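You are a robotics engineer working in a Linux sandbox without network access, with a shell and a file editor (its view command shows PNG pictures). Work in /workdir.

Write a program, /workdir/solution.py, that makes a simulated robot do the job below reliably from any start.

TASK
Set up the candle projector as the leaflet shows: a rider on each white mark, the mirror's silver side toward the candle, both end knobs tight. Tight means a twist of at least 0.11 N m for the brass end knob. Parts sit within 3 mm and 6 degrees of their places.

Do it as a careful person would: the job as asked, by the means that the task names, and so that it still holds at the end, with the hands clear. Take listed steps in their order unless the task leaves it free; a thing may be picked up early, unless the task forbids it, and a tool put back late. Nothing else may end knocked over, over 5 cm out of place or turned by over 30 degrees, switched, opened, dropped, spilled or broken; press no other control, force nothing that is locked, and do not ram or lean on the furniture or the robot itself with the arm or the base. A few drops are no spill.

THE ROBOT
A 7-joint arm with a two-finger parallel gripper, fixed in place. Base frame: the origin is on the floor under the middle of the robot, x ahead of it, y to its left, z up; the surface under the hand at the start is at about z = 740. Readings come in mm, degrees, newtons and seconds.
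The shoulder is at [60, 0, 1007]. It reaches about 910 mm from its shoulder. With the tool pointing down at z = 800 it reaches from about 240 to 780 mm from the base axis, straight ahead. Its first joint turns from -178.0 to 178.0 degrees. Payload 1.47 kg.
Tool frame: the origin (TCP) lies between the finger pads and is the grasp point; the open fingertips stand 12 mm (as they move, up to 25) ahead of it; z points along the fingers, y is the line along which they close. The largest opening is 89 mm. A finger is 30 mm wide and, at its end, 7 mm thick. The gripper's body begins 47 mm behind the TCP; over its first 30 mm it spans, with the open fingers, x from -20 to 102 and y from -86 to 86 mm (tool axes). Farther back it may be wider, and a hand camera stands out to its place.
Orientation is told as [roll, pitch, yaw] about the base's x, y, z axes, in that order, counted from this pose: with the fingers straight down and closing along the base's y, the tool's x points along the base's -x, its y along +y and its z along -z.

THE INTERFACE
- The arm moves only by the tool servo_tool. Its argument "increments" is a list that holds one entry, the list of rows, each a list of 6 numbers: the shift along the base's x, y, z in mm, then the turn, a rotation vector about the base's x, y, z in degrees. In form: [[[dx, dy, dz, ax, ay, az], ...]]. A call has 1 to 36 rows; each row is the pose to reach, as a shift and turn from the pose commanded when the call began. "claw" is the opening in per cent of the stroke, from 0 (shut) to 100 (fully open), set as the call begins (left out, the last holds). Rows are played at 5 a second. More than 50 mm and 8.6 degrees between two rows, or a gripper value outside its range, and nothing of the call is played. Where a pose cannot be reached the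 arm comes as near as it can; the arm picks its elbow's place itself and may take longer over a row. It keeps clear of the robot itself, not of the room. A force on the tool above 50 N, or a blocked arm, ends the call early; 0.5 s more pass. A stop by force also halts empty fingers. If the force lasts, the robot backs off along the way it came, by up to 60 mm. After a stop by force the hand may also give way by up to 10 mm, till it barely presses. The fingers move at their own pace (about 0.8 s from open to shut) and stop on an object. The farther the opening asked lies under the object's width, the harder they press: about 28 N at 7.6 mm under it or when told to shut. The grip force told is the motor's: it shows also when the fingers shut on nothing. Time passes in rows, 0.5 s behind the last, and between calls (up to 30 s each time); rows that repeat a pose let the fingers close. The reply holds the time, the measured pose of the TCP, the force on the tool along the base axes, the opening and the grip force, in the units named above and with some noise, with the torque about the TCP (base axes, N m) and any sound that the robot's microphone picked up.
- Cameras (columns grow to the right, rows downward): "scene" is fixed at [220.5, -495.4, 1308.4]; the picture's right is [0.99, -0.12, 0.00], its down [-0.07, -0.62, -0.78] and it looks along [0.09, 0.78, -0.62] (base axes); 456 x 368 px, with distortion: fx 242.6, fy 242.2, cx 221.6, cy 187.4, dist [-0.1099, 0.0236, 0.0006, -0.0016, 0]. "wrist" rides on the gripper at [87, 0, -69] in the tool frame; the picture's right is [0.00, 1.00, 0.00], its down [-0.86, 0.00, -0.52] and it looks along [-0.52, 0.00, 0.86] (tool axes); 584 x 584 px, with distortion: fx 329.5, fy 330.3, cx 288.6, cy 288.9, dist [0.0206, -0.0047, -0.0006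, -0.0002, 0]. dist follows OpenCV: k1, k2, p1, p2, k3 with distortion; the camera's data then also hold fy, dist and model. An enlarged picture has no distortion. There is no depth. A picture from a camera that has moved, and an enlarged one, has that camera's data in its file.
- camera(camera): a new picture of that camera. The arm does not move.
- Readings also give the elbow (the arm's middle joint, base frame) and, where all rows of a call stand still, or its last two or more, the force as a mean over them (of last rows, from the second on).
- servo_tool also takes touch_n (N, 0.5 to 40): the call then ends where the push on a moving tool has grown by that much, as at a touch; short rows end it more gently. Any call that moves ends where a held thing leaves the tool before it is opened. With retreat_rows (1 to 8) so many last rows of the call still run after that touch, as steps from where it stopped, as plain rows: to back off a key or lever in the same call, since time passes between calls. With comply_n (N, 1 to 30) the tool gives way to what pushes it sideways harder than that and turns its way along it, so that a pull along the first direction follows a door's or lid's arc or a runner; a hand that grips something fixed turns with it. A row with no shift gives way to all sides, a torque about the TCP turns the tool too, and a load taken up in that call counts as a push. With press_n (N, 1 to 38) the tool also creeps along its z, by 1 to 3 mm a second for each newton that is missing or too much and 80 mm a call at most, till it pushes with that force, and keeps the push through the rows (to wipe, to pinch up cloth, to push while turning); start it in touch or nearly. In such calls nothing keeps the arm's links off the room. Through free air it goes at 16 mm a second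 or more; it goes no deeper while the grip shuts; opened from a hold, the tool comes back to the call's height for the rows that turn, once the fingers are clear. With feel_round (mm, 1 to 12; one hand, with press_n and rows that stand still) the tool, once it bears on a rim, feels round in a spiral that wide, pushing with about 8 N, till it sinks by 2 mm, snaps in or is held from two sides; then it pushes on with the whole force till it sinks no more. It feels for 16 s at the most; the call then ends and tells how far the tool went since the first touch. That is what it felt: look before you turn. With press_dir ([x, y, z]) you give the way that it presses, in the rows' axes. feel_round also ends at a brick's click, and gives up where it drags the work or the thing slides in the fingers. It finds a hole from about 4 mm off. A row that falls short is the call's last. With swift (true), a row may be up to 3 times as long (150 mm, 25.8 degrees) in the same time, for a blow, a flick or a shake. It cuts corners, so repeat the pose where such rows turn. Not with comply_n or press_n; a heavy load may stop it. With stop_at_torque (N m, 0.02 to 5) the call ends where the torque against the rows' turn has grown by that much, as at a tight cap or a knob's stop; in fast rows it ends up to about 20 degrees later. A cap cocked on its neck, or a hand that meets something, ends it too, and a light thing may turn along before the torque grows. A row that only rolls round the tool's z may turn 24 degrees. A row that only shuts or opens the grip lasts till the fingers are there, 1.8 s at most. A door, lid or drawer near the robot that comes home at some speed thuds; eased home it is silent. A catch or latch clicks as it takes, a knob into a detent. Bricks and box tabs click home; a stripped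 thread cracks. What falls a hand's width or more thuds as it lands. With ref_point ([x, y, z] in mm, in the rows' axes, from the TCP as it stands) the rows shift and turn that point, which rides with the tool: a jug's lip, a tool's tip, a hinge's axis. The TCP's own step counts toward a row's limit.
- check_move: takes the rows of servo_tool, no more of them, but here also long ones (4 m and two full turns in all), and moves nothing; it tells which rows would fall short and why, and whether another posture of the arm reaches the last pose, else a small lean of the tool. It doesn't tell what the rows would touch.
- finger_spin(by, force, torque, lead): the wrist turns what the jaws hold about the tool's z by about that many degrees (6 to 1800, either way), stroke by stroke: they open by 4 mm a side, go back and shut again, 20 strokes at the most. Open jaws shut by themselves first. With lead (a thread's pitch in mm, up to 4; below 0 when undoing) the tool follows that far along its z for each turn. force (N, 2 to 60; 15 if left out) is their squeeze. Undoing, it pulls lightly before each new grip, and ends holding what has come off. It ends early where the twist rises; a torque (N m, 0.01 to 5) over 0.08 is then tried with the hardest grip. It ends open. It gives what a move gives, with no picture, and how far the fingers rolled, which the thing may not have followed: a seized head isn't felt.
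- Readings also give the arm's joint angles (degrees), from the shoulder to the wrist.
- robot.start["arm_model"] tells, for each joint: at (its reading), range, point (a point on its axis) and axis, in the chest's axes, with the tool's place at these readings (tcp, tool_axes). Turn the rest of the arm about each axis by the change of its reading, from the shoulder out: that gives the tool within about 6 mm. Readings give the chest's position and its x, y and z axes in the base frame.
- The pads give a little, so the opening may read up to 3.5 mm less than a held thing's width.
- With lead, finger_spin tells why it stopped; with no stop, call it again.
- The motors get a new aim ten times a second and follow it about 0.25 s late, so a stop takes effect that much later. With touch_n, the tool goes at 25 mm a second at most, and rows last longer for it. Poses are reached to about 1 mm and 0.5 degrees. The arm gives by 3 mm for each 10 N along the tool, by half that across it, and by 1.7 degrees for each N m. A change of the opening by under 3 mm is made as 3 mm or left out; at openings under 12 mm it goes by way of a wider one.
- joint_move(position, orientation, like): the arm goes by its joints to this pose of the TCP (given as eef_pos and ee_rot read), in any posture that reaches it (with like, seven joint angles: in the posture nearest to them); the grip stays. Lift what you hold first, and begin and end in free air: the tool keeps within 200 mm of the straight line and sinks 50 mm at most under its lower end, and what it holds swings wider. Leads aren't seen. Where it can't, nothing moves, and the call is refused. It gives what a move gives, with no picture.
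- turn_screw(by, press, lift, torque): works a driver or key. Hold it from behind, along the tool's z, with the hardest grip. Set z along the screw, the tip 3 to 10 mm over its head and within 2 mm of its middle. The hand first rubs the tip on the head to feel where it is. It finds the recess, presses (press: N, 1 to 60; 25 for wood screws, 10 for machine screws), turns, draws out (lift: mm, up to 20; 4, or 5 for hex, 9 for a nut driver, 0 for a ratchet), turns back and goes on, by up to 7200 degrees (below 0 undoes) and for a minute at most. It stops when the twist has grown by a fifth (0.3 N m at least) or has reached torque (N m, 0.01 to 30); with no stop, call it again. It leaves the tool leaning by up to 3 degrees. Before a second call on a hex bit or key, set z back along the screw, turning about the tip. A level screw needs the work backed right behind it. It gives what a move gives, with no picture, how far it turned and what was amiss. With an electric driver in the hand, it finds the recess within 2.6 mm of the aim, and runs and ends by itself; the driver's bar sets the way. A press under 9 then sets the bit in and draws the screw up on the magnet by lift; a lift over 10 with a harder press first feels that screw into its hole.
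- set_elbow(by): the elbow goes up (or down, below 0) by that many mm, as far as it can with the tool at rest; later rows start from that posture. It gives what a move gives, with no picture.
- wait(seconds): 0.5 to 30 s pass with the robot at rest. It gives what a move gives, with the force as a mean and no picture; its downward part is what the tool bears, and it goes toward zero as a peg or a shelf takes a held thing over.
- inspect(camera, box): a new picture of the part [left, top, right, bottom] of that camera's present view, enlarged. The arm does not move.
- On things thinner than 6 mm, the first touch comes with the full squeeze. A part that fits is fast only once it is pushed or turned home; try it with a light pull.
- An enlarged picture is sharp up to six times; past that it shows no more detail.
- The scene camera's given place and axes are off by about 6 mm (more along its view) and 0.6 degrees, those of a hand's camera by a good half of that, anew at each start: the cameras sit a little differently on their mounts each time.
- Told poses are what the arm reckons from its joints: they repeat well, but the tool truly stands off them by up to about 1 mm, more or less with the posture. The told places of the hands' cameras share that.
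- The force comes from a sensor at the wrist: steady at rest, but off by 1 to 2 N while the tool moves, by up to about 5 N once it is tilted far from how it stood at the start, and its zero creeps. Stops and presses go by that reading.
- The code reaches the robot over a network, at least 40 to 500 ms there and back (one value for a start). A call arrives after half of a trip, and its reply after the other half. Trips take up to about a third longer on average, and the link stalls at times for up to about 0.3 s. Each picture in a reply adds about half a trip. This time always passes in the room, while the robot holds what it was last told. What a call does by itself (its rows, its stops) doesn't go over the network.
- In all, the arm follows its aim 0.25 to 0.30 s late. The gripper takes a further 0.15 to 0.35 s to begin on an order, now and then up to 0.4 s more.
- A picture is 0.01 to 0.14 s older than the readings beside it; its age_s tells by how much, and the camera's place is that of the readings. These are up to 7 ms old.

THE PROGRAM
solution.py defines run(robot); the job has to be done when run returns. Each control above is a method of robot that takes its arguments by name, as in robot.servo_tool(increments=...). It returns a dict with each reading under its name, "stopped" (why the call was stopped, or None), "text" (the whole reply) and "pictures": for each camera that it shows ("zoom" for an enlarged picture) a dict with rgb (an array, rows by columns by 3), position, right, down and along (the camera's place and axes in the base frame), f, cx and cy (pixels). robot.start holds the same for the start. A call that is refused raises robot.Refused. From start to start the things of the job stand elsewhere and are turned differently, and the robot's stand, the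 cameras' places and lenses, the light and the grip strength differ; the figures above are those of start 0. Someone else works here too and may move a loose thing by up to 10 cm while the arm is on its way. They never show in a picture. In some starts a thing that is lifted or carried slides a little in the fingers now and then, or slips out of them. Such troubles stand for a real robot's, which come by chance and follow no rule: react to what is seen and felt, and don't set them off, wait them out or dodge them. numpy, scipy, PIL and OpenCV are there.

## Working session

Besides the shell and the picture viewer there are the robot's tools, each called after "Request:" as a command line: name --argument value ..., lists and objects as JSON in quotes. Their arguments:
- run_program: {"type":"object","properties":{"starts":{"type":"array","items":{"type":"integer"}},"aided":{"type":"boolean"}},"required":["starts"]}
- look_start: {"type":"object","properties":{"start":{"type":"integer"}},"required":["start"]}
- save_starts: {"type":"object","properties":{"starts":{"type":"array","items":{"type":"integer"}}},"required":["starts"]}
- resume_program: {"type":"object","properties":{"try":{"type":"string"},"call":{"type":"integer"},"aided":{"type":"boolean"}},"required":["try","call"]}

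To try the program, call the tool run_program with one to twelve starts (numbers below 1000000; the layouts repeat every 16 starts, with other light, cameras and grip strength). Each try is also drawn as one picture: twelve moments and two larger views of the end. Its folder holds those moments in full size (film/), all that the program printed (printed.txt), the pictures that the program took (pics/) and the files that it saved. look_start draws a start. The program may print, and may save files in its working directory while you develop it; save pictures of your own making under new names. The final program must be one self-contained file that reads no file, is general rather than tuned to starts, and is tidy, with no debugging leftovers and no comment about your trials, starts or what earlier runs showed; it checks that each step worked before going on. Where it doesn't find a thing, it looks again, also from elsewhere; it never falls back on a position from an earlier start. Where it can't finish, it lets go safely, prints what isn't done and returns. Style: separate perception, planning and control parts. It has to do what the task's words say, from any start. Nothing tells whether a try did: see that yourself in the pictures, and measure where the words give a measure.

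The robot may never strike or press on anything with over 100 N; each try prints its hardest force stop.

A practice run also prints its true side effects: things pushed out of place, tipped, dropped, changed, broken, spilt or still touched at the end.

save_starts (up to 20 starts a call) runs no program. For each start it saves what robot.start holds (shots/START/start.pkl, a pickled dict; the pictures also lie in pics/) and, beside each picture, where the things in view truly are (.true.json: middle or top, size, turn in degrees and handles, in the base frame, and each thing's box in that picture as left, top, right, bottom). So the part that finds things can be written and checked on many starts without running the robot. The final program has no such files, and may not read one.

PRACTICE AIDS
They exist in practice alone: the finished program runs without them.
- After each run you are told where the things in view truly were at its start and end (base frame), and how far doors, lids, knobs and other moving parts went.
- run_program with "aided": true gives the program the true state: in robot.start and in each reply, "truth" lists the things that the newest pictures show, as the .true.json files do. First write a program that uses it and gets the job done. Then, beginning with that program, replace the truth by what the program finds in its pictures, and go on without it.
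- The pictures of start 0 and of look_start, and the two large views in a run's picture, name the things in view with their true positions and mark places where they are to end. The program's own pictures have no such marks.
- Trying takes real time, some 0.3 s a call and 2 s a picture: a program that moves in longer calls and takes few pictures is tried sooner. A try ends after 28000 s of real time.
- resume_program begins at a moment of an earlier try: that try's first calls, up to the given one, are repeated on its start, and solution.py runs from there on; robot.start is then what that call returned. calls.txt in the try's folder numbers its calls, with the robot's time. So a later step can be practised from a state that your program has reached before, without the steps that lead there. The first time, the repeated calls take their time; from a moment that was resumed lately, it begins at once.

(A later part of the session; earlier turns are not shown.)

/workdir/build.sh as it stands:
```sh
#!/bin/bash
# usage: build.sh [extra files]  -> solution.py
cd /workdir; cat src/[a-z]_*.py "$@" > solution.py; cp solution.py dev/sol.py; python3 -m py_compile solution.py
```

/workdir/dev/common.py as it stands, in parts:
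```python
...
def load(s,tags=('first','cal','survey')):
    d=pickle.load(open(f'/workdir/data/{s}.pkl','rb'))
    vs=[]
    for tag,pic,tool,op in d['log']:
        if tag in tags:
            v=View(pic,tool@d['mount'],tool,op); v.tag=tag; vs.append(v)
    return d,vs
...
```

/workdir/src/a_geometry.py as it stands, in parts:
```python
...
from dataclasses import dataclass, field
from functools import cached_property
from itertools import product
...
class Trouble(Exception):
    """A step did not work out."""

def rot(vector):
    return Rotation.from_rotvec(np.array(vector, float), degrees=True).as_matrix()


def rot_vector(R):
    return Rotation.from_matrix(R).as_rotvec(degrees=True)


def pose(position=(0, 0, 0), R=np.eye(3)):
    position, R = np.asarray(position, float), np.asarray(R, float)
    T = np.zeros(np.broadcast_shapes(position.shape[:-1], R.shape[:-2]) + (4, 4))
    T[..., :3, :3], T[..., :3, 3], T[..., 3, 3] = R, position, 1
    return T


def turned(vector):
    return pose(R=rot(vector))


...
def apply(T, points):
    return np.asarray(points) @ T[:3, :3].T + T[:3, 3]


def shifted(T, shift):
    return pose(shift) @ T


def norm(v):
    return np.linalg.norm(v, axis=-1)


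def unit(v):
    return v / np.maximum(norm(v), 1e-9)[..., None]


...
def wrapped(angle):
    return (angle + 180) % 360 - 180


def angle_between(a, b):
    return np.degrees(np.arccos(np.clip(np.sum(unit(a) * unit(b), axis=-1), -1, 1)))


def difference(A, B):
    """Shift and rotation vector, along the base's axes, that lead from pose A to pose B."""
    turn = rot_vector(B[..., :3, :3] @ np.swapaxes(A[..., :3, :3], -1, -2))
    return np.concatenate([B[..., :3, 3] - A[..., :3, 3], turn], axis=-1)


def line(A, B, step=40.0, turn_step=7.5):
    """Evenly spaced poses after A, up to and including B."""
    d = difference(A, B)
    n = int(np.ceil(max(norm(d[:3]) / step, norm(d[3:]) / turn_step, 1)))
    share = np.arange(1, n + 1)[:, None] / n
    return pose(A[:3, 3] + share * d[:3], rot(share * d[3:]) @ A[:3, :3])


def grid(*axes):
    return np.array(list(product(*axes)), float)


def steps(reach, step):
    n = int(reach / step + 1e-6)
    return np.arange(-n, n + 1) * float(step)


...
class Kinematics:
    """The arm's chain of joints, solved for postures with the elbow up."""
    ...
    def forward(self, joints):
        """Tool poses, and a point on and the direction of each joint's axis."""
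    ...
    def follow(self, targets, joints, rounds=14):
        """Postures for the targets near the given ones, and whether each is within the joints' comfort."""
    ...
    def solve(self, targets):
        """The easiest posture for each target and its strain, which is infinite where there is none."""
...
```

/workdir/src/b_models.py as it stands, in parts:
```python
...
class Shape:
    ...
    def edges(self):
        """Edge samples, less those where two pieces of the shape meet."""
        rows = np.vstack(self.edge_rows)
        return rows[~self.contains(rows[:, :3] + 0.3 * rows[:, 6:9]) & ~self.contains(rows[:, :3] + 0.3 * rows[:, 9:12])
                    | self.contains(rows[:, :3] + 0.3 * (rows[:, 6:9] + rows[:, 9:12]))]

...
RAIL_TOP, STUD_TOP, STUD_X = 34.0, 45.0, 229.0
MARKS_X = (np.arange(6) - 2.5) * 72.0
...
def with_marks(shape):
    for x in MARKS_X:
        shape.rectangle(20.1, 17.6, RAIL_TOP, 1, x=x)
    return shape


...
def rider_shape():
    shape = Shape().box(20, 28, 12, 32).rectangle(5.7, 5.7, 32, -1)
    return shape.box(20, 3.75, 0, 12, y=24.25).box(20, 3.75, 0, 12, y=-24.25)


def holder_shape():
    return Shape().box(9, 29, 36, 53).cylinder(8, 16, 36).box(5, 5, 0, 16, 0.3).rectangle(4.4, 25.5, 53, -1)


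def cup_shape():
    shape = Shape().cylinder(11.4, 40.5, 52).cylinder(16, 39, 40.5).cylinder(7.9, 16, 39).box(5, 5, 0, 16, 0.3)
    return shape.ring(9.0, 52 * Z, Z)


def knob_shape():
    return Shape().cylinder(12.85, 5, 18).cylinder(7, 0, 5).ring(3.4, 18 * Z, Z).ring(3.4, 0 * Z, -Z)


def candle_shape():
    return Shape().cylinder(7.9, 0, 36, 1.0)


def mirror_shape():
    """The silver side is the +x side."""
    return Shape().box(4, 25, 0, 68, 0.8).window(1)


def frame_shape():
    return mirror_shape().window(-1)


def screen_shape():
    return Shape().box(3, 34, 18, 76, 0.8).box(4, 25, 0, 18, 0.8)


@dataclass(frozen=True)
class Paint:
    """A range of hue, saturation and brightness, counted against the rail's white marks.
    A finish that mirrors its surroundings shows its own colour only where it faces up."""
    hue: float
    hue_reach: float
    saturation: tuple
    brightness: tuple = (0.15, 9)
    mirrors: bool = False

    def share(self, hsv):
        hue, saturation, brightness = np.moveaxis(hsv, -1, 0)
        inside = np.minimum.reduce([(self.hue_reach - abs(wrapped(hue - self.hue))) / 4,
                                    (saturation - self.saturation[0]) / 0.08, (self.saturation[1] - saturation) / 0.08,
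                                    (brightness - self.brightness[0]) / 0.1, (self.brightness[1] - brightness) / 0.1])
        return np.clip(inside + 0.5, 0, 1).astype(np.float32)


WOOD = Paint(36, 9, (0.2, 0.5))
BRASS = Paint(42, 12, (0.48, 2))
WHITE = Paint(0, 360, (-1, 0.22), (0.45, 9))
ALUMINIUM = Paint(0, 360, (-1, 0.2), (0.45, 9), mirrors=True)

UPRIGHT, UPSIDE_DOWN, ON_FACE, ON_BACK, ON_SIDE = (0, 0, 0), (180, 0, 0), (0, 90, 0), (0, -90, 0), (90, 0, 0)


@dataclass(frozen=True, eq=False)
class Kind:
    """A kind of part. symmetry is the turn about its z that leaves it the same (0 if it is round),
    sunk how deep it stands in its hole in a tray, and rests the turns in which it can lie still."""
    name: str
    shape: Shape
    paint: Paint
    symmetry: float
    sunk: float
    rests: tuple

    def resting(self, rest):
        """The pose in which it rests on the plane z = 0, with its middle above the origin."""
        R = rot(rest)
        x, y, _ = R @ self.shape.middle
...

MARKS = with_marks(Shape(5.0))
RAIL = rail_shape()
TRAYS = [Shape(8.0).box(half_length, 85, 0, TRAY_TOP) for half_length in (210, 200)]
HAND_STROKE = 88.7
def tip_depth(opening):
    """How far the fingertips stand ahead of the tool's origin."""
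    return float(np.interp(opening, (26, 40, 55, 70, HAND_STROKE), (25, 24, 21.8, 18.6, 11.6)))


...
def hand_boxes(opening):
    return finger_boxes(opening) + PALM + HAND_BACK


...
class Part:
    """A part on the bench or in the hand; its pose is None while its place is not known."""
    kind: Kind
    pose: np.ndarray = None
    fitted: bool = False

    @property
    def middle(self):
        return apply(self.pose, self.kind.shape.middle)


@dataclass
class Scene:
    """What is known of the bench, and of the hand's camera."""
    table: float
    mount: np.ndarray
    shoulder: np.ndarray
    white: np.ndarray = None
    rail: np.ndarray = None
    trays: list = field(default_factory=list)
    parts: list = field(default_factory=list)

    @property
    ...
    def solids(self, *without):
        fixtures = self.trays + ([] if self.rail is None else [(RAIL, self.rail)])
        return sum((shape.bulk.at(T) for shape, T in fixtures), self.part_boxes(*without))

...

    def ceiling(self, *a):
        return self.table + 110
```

```bash
cd /workdir; python3 - <<'E'
p='src/b_models.py'; s=open(p).read()
i=s.index('@dataclass(frozen=True, eq=False)\nclass Kind'); j=s.index('MARKS = with_marks(')
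s=s[:i]+'''@dataclass(frozen=True)
class Grip:
    """Two opposite faces to take a part by: their bearing from its y axis, distance, half breadth and heights."""
    turn: float
    width: float
    half_breadth: float
    bottom: float
    top: float
    cost: float = 0.0


@dataclass(frozen=True, eq=False)
class Kind:
    """A kind of part. symmetry is the turn about its z that leaves it the same (0 if it is round),
    sunk how deep it stands in its hole in a tray, and rests the turns in which it can lie still."""
    name: str
    shape: Shape
    paint: Paint
    symmetry: float
    sunk: float
    rests: tuple
    grips: tuple

    def resting(self, rest):
        """The pose in which it rests on the plane z = 0, with its middle above the origin."""
        R = rot(rest)
        x, y, _ = R @ self.shape.middle
        return pose((-x, -y, -(self.shape.edges[:, :3] @ R[2]).min()), R)

    def yaws(self, rest):
        period = self.symmetry if rest in (UPRIGHT, UPSIDE_DOWN) else 360
        return np.arange(0, max(period, 1), 10.0 if self.shape.radius > 25 else 15.0)

    def variants(self, T):
        """All poses that look the same as T."""
        return T @ turned(np.outer(np.arange(0, 360, self.symmetry or 15), Z))


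def plate(name, shape, paint, symmetry=180, grips=(Grip(0, 50, 4, 22, 68), Grip(90, 8, 25, 56, 68, 2.0))):
    rests = (UPRIGHT, ON_FACE, ON_SIDE, UPSIDE_DOWN) + ((ON_BACK,) if symmetry > 180 else ())
    return Kind(name, shape, paint, symmetry, 17, rests, grips)


RIDER = Kind('rider', rider_shape(), ALUMINIUM, 180, 0, (UPRIGHT, UPSIDE_DOWN, ON_FACE, ON_SIDE),
             (Grip(0, 56, 20, 6, 32), Grip(90, 40, 28, 12, 32, 0.5)))
KNOB = Kind('end knob', knob_shape(), BRASS, 0, 0, (UPRIGHT, UPSIDE_DOWN, ON_FACE), (Grip(0, 26, 0, 5, 18),))
HOLDER = Kind('slotted holder', holder_shape(), Paint(0, 360, (-1, 0.6), (-1, 0.34)), 180, 16,
              (UPRIGHT, ON_FACE, UPSIDE_DOWN, (124, 0, 0)), (Grip(0, 58, 9, 36, 53), Grip(90, 18, 29, 36, 53, 0.3)))
CUP = Kind('candle holder', cup_shape(), BRASS, 90, 16, (UPRIGHT, (0, 74, 0), UPSIDE_DOWN, (0, 110, 0)),
           (Grip(0, 23, 0, 41, 52),))
CANDLE = Kind('candle', candle_shape(), BRASS, 0, 17, (UPRIGHT, ON_FACE), (Grip(0, 16, 0, 14, 36),))
MIRROR = plate('mirror', mirror_shape(), Paint(235, 25, (0.25, 2)), 360)
CONDENSER = plate('green condenser', frame_shape(), Paint(112, 38, (0.28, 2)))
SLIDE = plate('arrow slide', frame_shape(), Paint(51, 8, (0.5, 2)))
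OBJECTIVE = plate('red objective', frame_shape(), Paint(3, 16, (0.42, 2)))
SCREEN = plate('white screen', screen_shape(), WHITE, grips=(Grip(0, 68, 3, 22, 76), Grip(90, 6, 34, 45, 76, 1.0)))

KIT = {HOLDER: 5, MIRROR: 1, CONDENSER: 1, OBJECTIVE: 1, SLIDE: 1, CUP: 1, KNOB: 2, CANDLE: 1, RIDER: 6, SCREEN: 1}
LEAFLET = ((HOLDER, MIRROR), (CUP, CANDLE), (HOLDER, CONDENSER), (HOLDER, SLIDE), (HOLDER, OBJECTIVE), (HOLDER, SCREEN))

'''+s[j:]
s=s.replace('''    fitted: bool = False

    @property
    def middle(self):
        return apply(self.pose, self.kind.shape.middle)
''','''    fitted: bool = False

    @property
    def middle(self):
        return apply(self.pose, self.kind.shape.middle)


@dataclass(eq=False)
class Seat:
    """A place for a part of some kind: on the rail, or in the part of another seat.
    offset is the part's pose there, and depth how far it sinks in on its way to it."""
    kind: Kind
    name: str
    offset: np.ndarray
    depth: float
    under: 'Seat' = None
    part: Part = None
''')
i=s.index('    def ceiling(')
s=s[:i]+'''    def ceiling(self, path, reach=130.0):
        """A height that clears everything near the path, things not seen included."""
        corners = self.solids().corners()
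        near = norm(corners[:, None, :2] - np.reshape(path, (-1, 3))[:, :2]).min(1) < reach
        return max(self.table + 85, corners[near, 2].max(initial=0) + 15)

    def goal(self, seat):
        return (self.rail if seat.under is None else seat.under.part.pose) @ seat.offset
'''
open(p,'w').write(s)
E
cat > src/d_planning.py <<'E'


# ======================================================================================
# Planning
# ======================================================================================

FINGER_ROOM = 12.0
BACK_OFF = 55.0


def leaning(heading, tilt):
    """Tool axes with the camera on the heading's side and the fingers tilted toward that side."""
    return rot(np.multiply.outer(heading, Z)) @ rot(np.multiply.outer(-np.asarray(tilt), Y)) @ np.diag([1.0, -1, -1])


def backed_off(tool, distance=BACK_OFF):
    return tool @ pose(-distance * Z)


def lowest(body, poses):
    return (poses[..., 2, :3] @ body.corners().T).min(-1) + poses[..., 2, 3]


def raised(body, poses, floor):
    """The poses moved straight up until the body is above the floor."""
    return pose(np.multiply.outer(np.maximum(floor - lowest(body, poses), 0), Z)) @ poses


def through(*stops):
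    return np.concatenate([line(a, b) for a, b in zip(stops, stops[1:]) if norm(difference(a, b)) > 0.01] or [stops[-1:]])


@dataclass
class Grasps:
    """Tool poses in a part's frame, the part's width between the fingers, and how poorly each one holds."""
    poses: np.ndarray
    widths: np.ndarray
    costs: np.ndarray

    def __getitem__(self, which):
        return Grasps(self.poses[which], self.widths[which], self.costs[which])


@cache
def grasps_of(kind):
    found = []
    for grip in kind.grips:
        heading, tilt, side, deep = grid((0, 180), np.arange(-180, 180, 10), steps(12, 4), np.arange(-8, 23, 2)).T
        R, tip = leaning(heading + grip.turn, tilt), tip_depth(grip.width)
        poses = pose((grip.bottom + grip.top) / 2 * Z, R) @ pose(np.outer(side, X) + np.outer(deep - tip, Z))
        face = grid(steps(grip.half_breadth, 2), (0,), np.arange(grip.bottom + 0.5, grip.top)) @ rot(Z * grip.turn).T
        on_pad = (face - poses[:, None, :3, 3]) @ R
        touched = (abs(on_pad[..., 0]) < 13) & (on_pad[..., 2] < tip - 1) & (on_pad[..., 2] > tip - 32)
        weights = touched / np.maximum(touched.sum(1, keepdims=True), 1)
        centre = weights @ face
        spread = np.sqrt(np.sum(weights * norm(face - centre[:, None]) ** 2, axis=1))
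        covered = np.max(touched * (tip - on_pad[..., 2]), axis=1)
        costs = (grip.cost + (3 / np.clip(spread, 0.1, 8)) ** 2 + (norm(centre[:, :2]) / 10) ** 2 + (side / 25) ** 2
                 + (5 / np.clip(covered, 0.1, 20)) ** 2 + (np.sum(weights * on_pad[..., 0], axis=1) / 12) ** 2)
        keep = (spread > 1.6) & (covered > 5)
        keep[keep] = hand_boxes(grip.width + 3).gaps(poses[keep], kind.shape.bulk) > 1
        for turn in np.arange(0, kind.symmetry, 15) if kind.symmetry and not grip.half_breadth else (0,):
            found.append((turned(Z * turn) @ poses[keep], np.full(keep.sum(), grip.width), costs[keep]))
    return Grasps(*map(np.concatenate, zip(*found)))


@dataclass
class Transfer:
    """A way to move a part: the grasp, and the part's pose where it is taken and where it is left."""
    grasp: np.ndarray
    width: float
    source: np.ndarray
    goal: np.ndarray
    cost: float


class Planner:
    SIGHT = unit(np.array([0, -0.25, 1]))
    STEEPEST = 72.0

    def __init__(self, kinematics, scene):
        self.kinematics, self.scene = kinematics, scene

    def vantage(self, joints, point, distance, heading=None, tilt=16.0):
        """A tool pose from which the hand's camera has the point in full view."""
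        headings, tilts = grid(np.arange(0, 360, 15) + (heading or 0), tilt + steps(30, 10)).T
        R, mount, hand = leaning(headings, tilts), self.scene.mount, hand_boxes(HAND_STROKE)
        poses = pose(point - R @ (mount[:3, 3] + distance * mount[:3, :3] @ self.SIGHT), R)
        poses = raised(hand, poses, self.scene.ceiling(poses[:, :3, 3]) + 15)
        postures, cost = self.kinematics.solve(poses)
        cost += 10.0 * (hand.gaps(poses, self.scene.obstacles()) < 10)
        cost += ((tilts - tilt) / 20) ** 2 + abs(postures - joints).max(1) / 300
        if heading is not None:
            cost += (wrapped(headings - heading) / 30) ** 2
        if cost.min() >= 10:
            raise Trouble('there is no place to look from')
        return poses[cost.argmin()]

    def posture(self, tool):
        joints, strain = self.kinematics.solve(tool[None])
        if np.isinf(strain[0]):
            raise Trouble('a pose is out of reach')
        return joints[0]

    def route(self, start, joints, goal, body):
        """Up, across above everything, and down again, turning the way that the joints allow."""
        posture, joints = self.posture(goal), self.kinematics.follow(start[None], joints)[0][0]
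        count = int(max(norm(goal[:3, 3] - start[:3, 3]) / 40, abs(posture - joints).max() / 6)) + 2
        share = np.linspace(0, 1, count)[:, None]
        turns = self.kinematics.forward(joints + share * (posture - joints))[0][:, :3, :3]
        ends = [rot_vector(T[:3, :3] @ R.T) for T, R in ((start, turns[0]), (goal, turns[-1]))]
        turns = rot((1 - share) * ends[0] + share * ends[1]) @ turns
        across = pose((1 - share) * start[:3, 3] + share * goal[:3, 3], turns)
        return through(start, *raised(body, across, self.scene.ceiling(across[:, :3, 3])), goal)

    def leap(self, start, joints, goal, body):
        """Poses above start and goal between which a move by the joints is clear, and the last one's posture."""
        floor, obstacles = self.scene.ceiling([start[:3, 3], goal[:3, 3]]), self.scene.obstacles()
        for extra in (15, 45, 90):
            ends = raised(body, np.array([start, goal]), floor + extra)
            postures, strain = self.kinematics.solve(ends[1:])
            first = joints + np.diff(self.kinematics.follow(np.array([start, ends[0]]), joints)[0], axis=0)
            path = self.kinematics.forward(first + np.linspace(0, 1, 25)[:, None] * (postures - first))[0]
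            if np.isfinite(strain[0]) and body.gaps(path, obstacles).min() > 20 and lowest(body, path).min() > floor:
                return ends[0], ends[1], postures[0]
        return None

    def ease(self, part, T, grasps):
        """For each grasp and each variant of the part's pose T, what it costs to have the hand there."""
        tools = part.kind.variants(T) @ grasps.poses[:, None]
        tilts = angle_between(tools[..., :3, 2], -Z)
        cost = np.where(tilts < self.STEEPEST, (tilts / 40) ** 2, np.inf)
        obstacles = self.scene.obstacles(part).near(T[:3, 3], 330)
        live = np.isfinite(cost)
        if not live.any():
            return cost
        _, first, back = np.unique(tools[live][:, :3, :3].round(3) + 0.0, axis=0, return_index=True, return_inverse=True)
        cost[live] += self.reach(tools[live][first])[back.ravel()]
        for width in set(grasps.widths):
            for distance in (0, 20, 45):
                live = np.isfinite(cost) & (grasps.widths == width)[:, None]
                gaps = hand_boxes(width + FINGER_ROOM).gaps(backed_off(tools[live], distance), obstacles, 6.0)
                cost[live] += np.where(gaps > 1.2, (1 - gaps / 6) ** 2, np.inf)
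        return cost

    def reach(self, tools):
        """The strain of standing at each pose, backed off from it, and lifted above it."""
        joints, strain = self.kinematics.solve(tools)
        for other in (shifted(tools, -8 * Z), backed_off(tools), shifted(tools, 90 * Z)):
            live = np.isfinite(strain)
            if live.any():
                near, good = self.kinematics.follow(other[live], joints[live], rounds=6)
                strain[live] = np.where(good, np.maximum(strain[live], self.kinematics.strain(near)), np.inf)
        return strain

    def transfer(self, part, source, goal, grasps, swing=0, shunned=()):
        """The easiest way to take the part at source and leave it at goal, or None. A round part can be turned
        by swing steps either way at the goal. Tool poses like the shunned ones are not used to take it."""
        variants = part.kind.variants(source), part.kind.variants(goal)
        upright = [angle_between((V @ grasps.poses[:, None])[..., :3, 2], -Z).min(1) < self.STEEPEST for V in variants]
        grasps = grasps[upright[0] & upright[1]]
        taking = self.ease(part, source, grasps)
        for tool in shunned:
            taking += 5 * (norm(difference(variants[0] @ grasps.poses[:, None], tool).reshape(*taking.shape, 6)) < 25)
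        possible = np.isfinite(taking.min(1))
        grasps, taking = grasps[possible], taking[possible]
        leaving = self.ease(part, goal, grasps)
        leaving = np.max([np.roll(leaving, k, axis=1) for k in range(-swing, swing + 1)], axis=0)
        total = grasps.costs + taking.min(1) + leaving.min(1)
        for k in np.argsort(total)[:min(np.isfinite(total).sum(), 40)]:
            ends = variants[0][taking[k].argmin()], variants[1][leaving[k].argmin()]
            if np.isfinite(self.reach(np.array(ends) @ grasps.poses[k])).all():
                return Transfer(grasps.poses[k], grasps.widths[k], *ends, total[k])
        return None
E
sed -i 's/from functools import cached_property/from functools import cache, cached_property/' src/a_geometry.py
python3 - <<'E'
p='/workdir/src/a_geometry.py'; s=open(p).read()
s=s.replace('''def rot(vector):
    return Rotation.from_rotvec(np.array(vector, float), degrees=True).as_matrix()


def rot_vector(R):
    return Rotation.from_matrix(R).as_rotvec(degrees=True)
''','''def rot(vector):
    vector = np.array(vector, float)
    return Rotation.from_rotvec(vector.reshape(-1, 3), degrees=True).as_matrix().reshape(*vector.shape, 3)


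def rot_vector(R):
    return Rotation.from_matrix(np.array(R).reshape(-1, 3, 3)).as_rotvec(degrees=True).reshape(np.shape(R)[:-1])
''')
open(p,'w').write(s)
E
./build.sh; cat > dev/t6.py <<'E'
from common import *
def scene(s):
    table,mount,rail,trays,parts=pickle.load(open(f'/workdir/data/scene{s}.pkl','rb')); N={k.name:k for k in KIT}
    K=Kinematics(pickle.load(open(f'/workdir/shots/{s%16}/start.pkl','rb')))
    return Scene(table,mount,K.shoulder,None,rail,[(TRAYS[i],T) for i,T in trays],[Part(N[n],T) for n,T in parts if T is not None]),K
def seats():
    out=[Seat(KNOB,'knob',pose((x,0,34)),9) for x in(-STUD_X,STUD_X)]
    R=[Seat(RIDER,'r',pose((x,0,22)),12) for x in MARKS_X]; H=[Seat(k[0],'h',pose(16*Z),16,r) for k,r in zip(LEAFLET,R)]
    return out+R+H+[Seat(k[1],'i',pose(41*Z),12,h) for k,h in zip(LEAFLET,H)]
if __name__=='__main__':
  t=time.time(); print([(k.name,len(grasps_of(k).poses)) for k in KIT],time.time()-t)
  for s in map(int,sys.argv[1:]):
    sc,K=scene(s); P=Planner(K,sc); print(s)
    for seat in seats():
        c=[p for p in sc.parts if p.kind is seat.kind and not p.fitted]
        if not c: c=[Part(seat.kind,sc.goal(seat))]; sc.parts+=c
        p=min(c,key=lambda p:p.pose[2,2]*1000+norm(p.middle-sc.goal(seat)[:3,3])); t=time.time()
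        tr=P.transfer(p,p.pose,sc.goal(seat),grasps_of(p.kind),3 if p.kind is KNOB else 0)
        if tr is None: print('   ',p.kind.name,'NONE',p.middle,round(p.pose[2,2],1))
        else:
            A,B=tr.source@tr.grasp,tr.goal@tr.grasp
            tip=apply(tr.grasp,tip_depth(tr.width)*Z)
            print(f'    {p.kind.name:16s} {time.time()-t:4.1f}s cost {tr.cost:.1f} w {tr.width:.0f} tilt {angle_between(A[:3,2],-Z):.0f} {angle_between(B[:3,2],-Z):.0f} tip',tip.round(0),P.posture(A).round(0)[3:],P.posture(B).round(0)[3:])
        p.pose,p.fitted,seat.part=sc.goal(seat),True,p
E
export OMP_NUM_THREADS=1 OPENBLAS_NUM_THREADS=1; cd dev; python3 t6.py 14 8
```

```text
[('slotted holder', 14828), ('mirror', 13730), ('green condenser', 13730), ('red objective', 13730), ('arrow slide', 13730), ('candle holder', 936), ('end knob', 5232), ('candle', 5948), ('rider', 15940), ('white screen', 13066)] 12.51265549659729
14
    end knob          4.6s cost 3.3 w 26 tilt 30 30 tip [-10.   0.  10.] [114.  -6.   2.   6.] [74. -4. 22.  6.]
    end knob          4.7s cost 1.3 w 26 tilt 10 10 tip [5. 0. 6.] [72. -1. 47.  7.] [90.  1. 40. -4.]
    rider             2.2s cost 1.7 w 56 tilt 30 30 tip [ 7.  0. 14.] [ 94.  44.  39. -94.] [ 53.  34.  56. -85.]
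    rider             3.1s cost 0.9 w 56 tilt 20 20 tip [-3.  0. 10.] [ 99.  29.  40. -87.] [ 61.  23.  57. -83.]
    rider             3.8s cost 0.3 w 56 tilt 10 10 tip [-2.  0.  7.] [ 92. -11.  55. 124.] [ 65.  11.  58. -80.]
    rider             2.6s cost 0.3 w 56 tilt 10 10 tip [-2.  0.  7.] [ 68.  10.  53. -58.] [ 73.  12.  56. -86.]
    rider             1.7s cost 0.8 w 56 tilt 20 20 tip [-3.  0. 10.] [ 60.  20.  50. -61.] [  76.   24.   58. -102.]
    rider             1.4s cost 1.8 w 56 tilt 30 30 tip [-4.  0. 12.] [ 45.  29.  49. -64.] [ 69. -32.  68. 116.]
    slotted holder    0.6s cost 4.5 w 58 tilt 30 60 tip [ 2. -0. 41.] [154. -84.  23. -50.] [  65.   71.   63. -115.]
    candle holder     1.2s cost 2.9 w 23 tilt 10 10 tip [-0. -0. 45.] [127.   0.  26.  -0.] [66. -2. 54. 11.]
    slotted holder    3.5s cost 0.5 w 58 tilt 10 10 tip [-2.  0. 33.] [151.  13.  18. -36.] [ 64.  11.  62. -79.]
    slotted holder    3.4s cost 0.3 w 58 tilt 0 0 tip [ 0.  0. 30.] [141.   0.  32. 136.] [ 67.  -0.  64. -77.]
    slotted holder    4.2s cost 0.2 w 58 tilt 0 0 tip [ 0.  0. 32.] [143.   0.  31.  52.] [ 73.  -0.  62. -83.]
    slotted holder    3.2s cost 0.2 w 58 tilt 0 0 tip [ 0.  0. 28.] [ 134.    0.   33. -119.] [ 75.  -0.  60. -89.]
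    mirror            2.0s cost 2.5 w 50 tilt 40 40 tip [-10.   0.  33.] [  90.   37.   73. -135.] [ 58.  45.  59. -92.]
    candle           17.3s cost 0.7 w 16 tilt 10 10 tip [ 1.  0. 17.] [144.   3.  16.  -6.] [ 64.   4.  58. -24.]
    green condenser   4.0s cost 0.9 w 50 tilt 20 20 tip [-5.  0. 30.] [100. -23.  56. 124.] [ 67.  22.  63. -86.]
    arrow slide       2.5s cost 0.5 w 50 tilt 10 10 tip [-3.  0. 29.] [  98.   11.   53. -121.] [ 69.  11.  65. -84.]
    red objective     3.8s cost 0.3 w 50 tilt 0 0 tip [ 0.  0. 35.] [111.  -0.  44.  95.] [ 70.  -0.  67. -83.]
    white screen      3.6s cost 0.3 w 68 tilt 0 0 tip [ 0.  0. 37.] [111.  -0.  43. -94.] [ 72.  -0.  66. -89.]
8
    end knob          5.1s cost 1.0 w 26 tilt 0 0 tip [0. 0. 4.] [112.  -0.  41. -23.] [ 72.  -0.  59. -86.]
    end knob          4.6s cost 0.9 w 26 tilt 0 0 tip [0. 0. 4.] [94. -0. 49. -4.] [108.   0.  44.  82.]
    rider             1.7s cost 0.2 w 56 tilt 0 0 tip [0. 0. 7.] [111.   0.  42. -51.] [ 82.  -0.  53. -59.]
    rider             2.0s cost 0.2 w 56 tilt 0 0 tip [0. 0. 9.] [121.   0.  38. -58.] [ 94.  -0.  49. -65.]
    rider             2.2s cost 0.2 w 56 tilt 0 0 tip [0. 0. 5.] [129.   0.  35. -65.] [101.  -0.  45. -71.]
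    rider             1.7s cost 0.2 w 56 tilt 0 0 tip [0. 0. 7.] [ 99.  -0.  47. 134.] [107.  -0.  43. -78.]
    rider             1.5s cost 0.2 w 56 tilt 0 0 tip [0. 0. 9.] [ 83.   0.  53. 138.] [109.  -0.  42. -86.]
    rider             1.3s cost 0.3 w 56 tilt 0 0 tip [0. 0. 7.] [ 60.   0.  63. -38.] [109.  -0.  42. -93.]
    slotted holder NONE [309.48 -35.19 748.62] 0.0
    candle holder     0.9s cost 2.0 w 23 tilt 0 0 tip [ 0.  0. 42.] [ 130.   -0.   38. -137.] [ 92.  -0.  55. -95.]
    slotted holder NONE [ 287.24 -168.02  748.79] -0.0
    slotted holder    2.9s cost 0.2 w 58 tilt 0 0 tip [ 0.  0. 32.] [147.  -0.  32. 115.] [105.  -0.  48. -78.]
    slotted holder    2.3s cost 0.2 w 58 tilt 0 0 tip [ 0.  0. 32.] [152.  -0.  31. 104.] [108.  -0.  48. -86.]
    slotted holder    2.2s cost 0.2 w 58 tilt 0 0 tip [ 0.  0. 30.] [111.   0.  42.  46.] [108.  -0.  47. -93.]
    mirror            1.1s cost 0.2 w 50 tilt 0 0 tip [ 0.  0. 25.] [135.  -0.  34.  80.] [ 79.  -0.  62. 121.]
    candle            9.9s cost 0.9 w 16 tilt 10 10 tip [ 5. -0. 18.] [149.   4.  39.  11.] [ 76.  -3.  73. -18.]
    green condenser   3.8s cost 0.2 w 50 tilt 0 0 tip [ 0.  0. 41.] [130.  -0.  38. 111.] [ 97.  -0.  57. -71.]
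    arrow slide       3.2s cost 0.2 w 50 tilt 0 0 tip [ 0.  0. 41.] [ 130.   -0.   37. -110.] [103.  -0.  55. -78.]
    red objective     3.3s cost 0.2 w 50 tilt 0 0 tip [ 0.  0. 37.] [135.  -0.  36. 102.] [106.  -0.  54. -86.]
    white screen      2.9s cost 0.2 w 68 tilt 0 0 tip [ 0.  0. 47.] [136.  -0.  36.  91.] [105.  -0.  55. -93.]
```

```bash
cd /workdir && ls && cat build.sh && wc -l src/* && cat src/a_geometry.py
```

```text
__pycache__
build.sh
data
dev
mont.py
pics
runs
shots
solution.py
src
start0
tmp
xlib.py
#!/bin/bash
# usage: build.sh [extra files]  -> solution.py
cd /workdir; cat src/[a-z]_*.py "$@" > solution.py; cp solution.py dev/sol.py; python3 -m py_compile solution.py
  237 src/a_geometry.py
  392 src/b_models.py
  388 src/c_perception.py
  174 src/d_planning.py
   50 src/e_control.py
 1241 total
"""Sets up the candle projector as its leaflet shows.

The file has six parts: geometry, models, perception, planning, control and the job itself.
Lengths are in mm, angles in degrees, poses are 4 x 4 matrices in the robot's base frame.
"""
from dataclasses import dataclass, field
from functools import cache, cached_property
from itertools import product

import cv2
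import numpy as np
from scipy.optimize import least_squares
from scipy.spatial.transform import Rotation


# ======================================================================================
# Geometry
# ======================================================================================

X, Y, Z = np.eye(3)
TOOL_DOWN = np.diag([-1.0, 1.0, -1.0])


class Trouble(Exception):
    """A step did not work out."""


def rot(vector):
    vector = np.array(vector, float)
    return Rotation.from_rotvec(vector.reshape(-1, 3), degrees=True).as_matrix().reshape(*vector.shape, 3)


def rot_vector(R):
    return Rotation.from_matrix(np.array(R).reshape(-1, 3, 3)).as_rotvec(degrees=True).reshape(np.shape(R)[:-1])


def pose(position=(0, 0, 0), R=np.eye(3)):
    position, R = np.asarray(position, float), np.asarray(R, float)
    T = np.zeros(np.broadcast_shapes(position.shape[:-1], R.shape[:-2]) + (4, 4))
    T[..., :3, :3], T[..., :3, 3], T[..., 3, 3] = R, position, 1
    return T


def turned(vector):
    return pose(R=rot(vector))


def twist(x):
    return pose(x[:3], rot(x[3:6]))


def untwist(T):
    return np.concatenate([T[..., :3, 3], rot_vector(T[..., :3, :3])], axis=-1)


def inv(T):
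    return np.linalg.inv(T)


def apply(T, points):
    return np.asarray(points) @ T[:3, :3].T + T[:3, 3]


def shifted(T, shift):
    return pose(shift) @ T


def norm(v):
    return np.linalg.norm(v, axis=-1)


def unit(v):
    return v / np.maximum(norm(v), 1e-9)[..., None]


def bearing(v):
    return np.degrees(np.arctan2(v[..., 1], v[..., 0]))


def wrapped(angle):
    return (angle + 180) % 360 - 180


def angle_between(a, b):
    return np.degrees(np.arccos(np.clip(np.sum(unit(a) * unit(b), axis=-1), -1, 1)))


def difference(A, B):
    """Shift and rotation vector, along the base's axes, that lead from pose A to pose B."""
    turn = rot_vector(B[..., :3, :3] @ np.swapaxes(A[..., :3, :3], -1, -2))
    return np.concatenate([B[..., :3, 3] - A[..., :3, 3], turn], axis=-1)


def line(A, B, step=40.0, turn_step=7.5):
    """Evenly spaced poses after A, up to and including B."""
    d = difference(A, B)
    n = int(np.ceil(max(norm(d[:3]) / step, norm(d[3:]) / turn_step, 1)))
    share = np.arange(1, n + 1)[:, None] / n
    return pose(A[:3, 3] + share * d[:3], rot(share * d[3:]) @ A[:3, :3])


def grid(*axes):
    return np.array(list(product(*axes)), float)


def steps(reach, step):
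    n = int(reach / step + 1e-6)
    return np.arange(-n, n + 1) * float(step)


@dataclass
class Boxes:
    """Oriented boxes: the poses of their middles and their half sizes."""
    poses: np.ndarray = field(default_factory=lambda: np.zeros((0, 4, 4)))
    halves: np.ndarray = field(default_factory=lambda: np.zeros((0, 3)))

    @staticmethod
    def spanning(*spans):
        spans = np.sort(np.array(spans, float), axis=2)
        return Boxes(pose(spans.mean(2)), (spans[..., 1] - spans[..., 0]) / 2)

    def __add__(self, other):
        return Boxes(np.concatenate([self.poses, other.poses]), np.concatenate([self.halves, other.halves]))

    def at(self, T):
        return Boxes(T @ self.poses, self.halves)

    def corners(self):
        offsets = grid(*[(-1, 1)] * 3)[None] * self.halves[:, None]
        return (offsets @ np.swapaxes(self.poses[:, :3, :3], 1, 2) + self.poses[:, None, :3, 3]).reshape(-1, 3)

    def distances(self, points):
        """For each box and point, how far the point lies outside the box (below 0: inside)."""
        return (abs((points - self.poses[:, None, :3, 3]) @ self.poses[:, :3, :3]) - self.halves[:, None]).max(2)

    def hold(self, points, grow=0.0):
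        return (self.distances(points) < grow).any(0)

    def near(self, point, distance):
        keep = self.distances(point[None])[:, 0] < distance
        return Boxes(self.poses[keep], self.halves[keep])

    def hide(self, eye, points, grow=0.0):
        """Tells for each point whether a box lies between it and the eye."""
        R, middle = self.poses[:, :3, :3], self.poses[:, None, :3, 3]
        start, ray = (points - middle) @ R, (eye - points) @ R + 1e-9
        size = self.halves[:, None] + grow
        a, b = (-size - start) / ray, (size - start) / ray
        return (np.maximum(np.minimum(a, b).max(2), 0) < np.minimum(np.maximum(a, b).min(2), 1)).any(0)

    def gaps(self, placings, others, far=30.0):
        """For each placing of these boxes, their least separation from the others (below 0: overlap)."""
        mine = placings[:, None] @ self.poses
        result = np.full(len(placings), far)
        extent = np.einsum('nkij,kj->nki', abs(mine[..., :3, :3]), self.halves)
        for T, b in zip(others.poses, others.halves):
            apart = abs(mine[..., :3, 3] - T[:3, 3]) - extent - abs(T[:3, :3]) @ b
            n, k = np.nonzero(apart.max(2) < far)
            if len(n):
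                np.minimum.at(result, n, separation(inv(T) @ mine[n, k], self.halves[k], b))
        return result


def separation(T, a, b):
    """Widest gap along any separating axis between boxes a, placed at T, and an axis-aligned box b."""
    own = np.swapaxes(T[:, :3, :3], 1, 2)
    mixed = np.cross(own[:, :, None], np.eye(3)).reshape(-1, 9, 3)
    axes = np.concatenate([own, np.broadcast_to(np.eye(3), own.shape), mixed], axis=1)
    usable = norm(axes) > 0.05
    axes = unit(axes)
    reach = np.einsum('nij,nj->ni', abs(axes @ T[:, :3, :3]), a) + abs(axes) @ b
    return np.where(usable, abs(np.einsum('nij,nj->ni', axes, T[:, :3, 3])) - reach, -1e9).max(1)


class Kinematics:
    """The arm's chain of joints, solved for postures with the elbow up."""
    WRIST_GUESSES = ((0, 60), (80, 70), (-80, 70), (0, -30))
    LOW = np.array([-160, -100, -175, 41, -140, -80, -162])
    HIGH = np.array([160, 100, 175, 172, 140, 150, 162])

    def __init__(self, start):
        model = start['arm_model']
        chest = pose(start['chest position'], np.array(start['chest axes']).T)
        self.rest = np.array(model['at'])
        self.points = apply(chest, model['point'])
        self.axes = unit(np.array(model['axis']) @ chest[:3, :3].T)
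        self.tool = chest @ pose(model['tcp'], rot(rot_vector(np.array(model['tool_axes']).T)))
        self.shoulder = self.points[0]

    def forward(self, joints):
        """Tool poses, and a point on and the direction of each joint's axis."""
        T, points, axes = pose(np.zeros((len(joints), 3))), [], []
        for point, axis, angles in zip(self.points, self.axes, (joints - self.rest).T):
            points.append(T[:, :3, :3] @ point + T[:, :3, 3])
            axes.append(T[:, :3, :3] @ axis)
            R = rot(np.outer(angles, axis))
            T = T @ pose(point - R @ point, R)
        return T @ self.tool, np.stack(points, 1), np.stack(axes, 1)

    def follow(self, targets, joints, rounds=14):
        """Postures for the targets near the given ones, and whether each is within the joints' comfort."""
        joints = np.array(np.broadcast_to(joints, (len(targets), 7)), float)
        joints[:, 2] = 0
        weights = np.array([1, 1, 1, 4, 4, 4.0])
        for _ in range(rounds):
            T, points, axes = self.forward(joints)
            error = difference(T, targets) * weights
            J = np.concatenate([np.radians(np.cross(axes, T[:, None, :3, 3] - points)), axes], axis=2) * weights
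            J[:, 2] = 0
            step = np.linalg.solve(J @ np.swapaxes(J, 1, 2) + 0.01 * np.eye(7), J @ error[..., None])[..., 0]
            joints += step * np.minimum(1, 30 / (abs(step).max(1, keepdims=True) + 1e-9))
            joints[:, 3] = np.clip(joints[:, 3], 30, 180)
        reached = norm(difference(self.forward(joints)[0], targets) * weights) < 1
        return joints, reached & (joints >= self.LOW).all(1) & (joints <= self.HIGH).all(1)

    def solve(self, targets):
        """The easiest posture for each target and its strain, which is infinite where there is none."""
        best, strain = np.zeros((len(targets), 7)), np.full(len(targets), np.inf)
        facing = bearing(targets[:, :3, 3] - self.shoulder)
        for roll, bend in self.WRIST_GUESSES:
            todo = np.nonzero(np.isinf(strain) | (abs(best[:, 4]) > 90))[0]
            if not len(todo):
                break
            joints = np.tile([0, 10.0, 0, 110, roll, bend, 0], (len(todo), 1))
            joints[:, 0] = facing[todo]
            T, _, axes = self.forward(joints)
            joints[:, 6] = np.sum(difference(T, targets[todo])[:, 3:] * axes[:, 6], axis=1)
            joints, _ = self.follow(targets[todo], joints)
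            joints, good = self.follow(targets[todo], wrapped(joints), rounds=2)
            found = np.where(good, self.strain(joints), np.inf)
            better = found < strain[todo]
            best[todo[better]], strain[todo[better]] = joints[better], found[better]
        return best, strain

    def strain(self, joints):
        room = np.minimum(joints - self.LOW, self.HIGH - joints)
        return (np.clip(1 - room / 20, 0, 1) ** 2).sum(-1) + (joints[..., 4] / 120) ** 2
```

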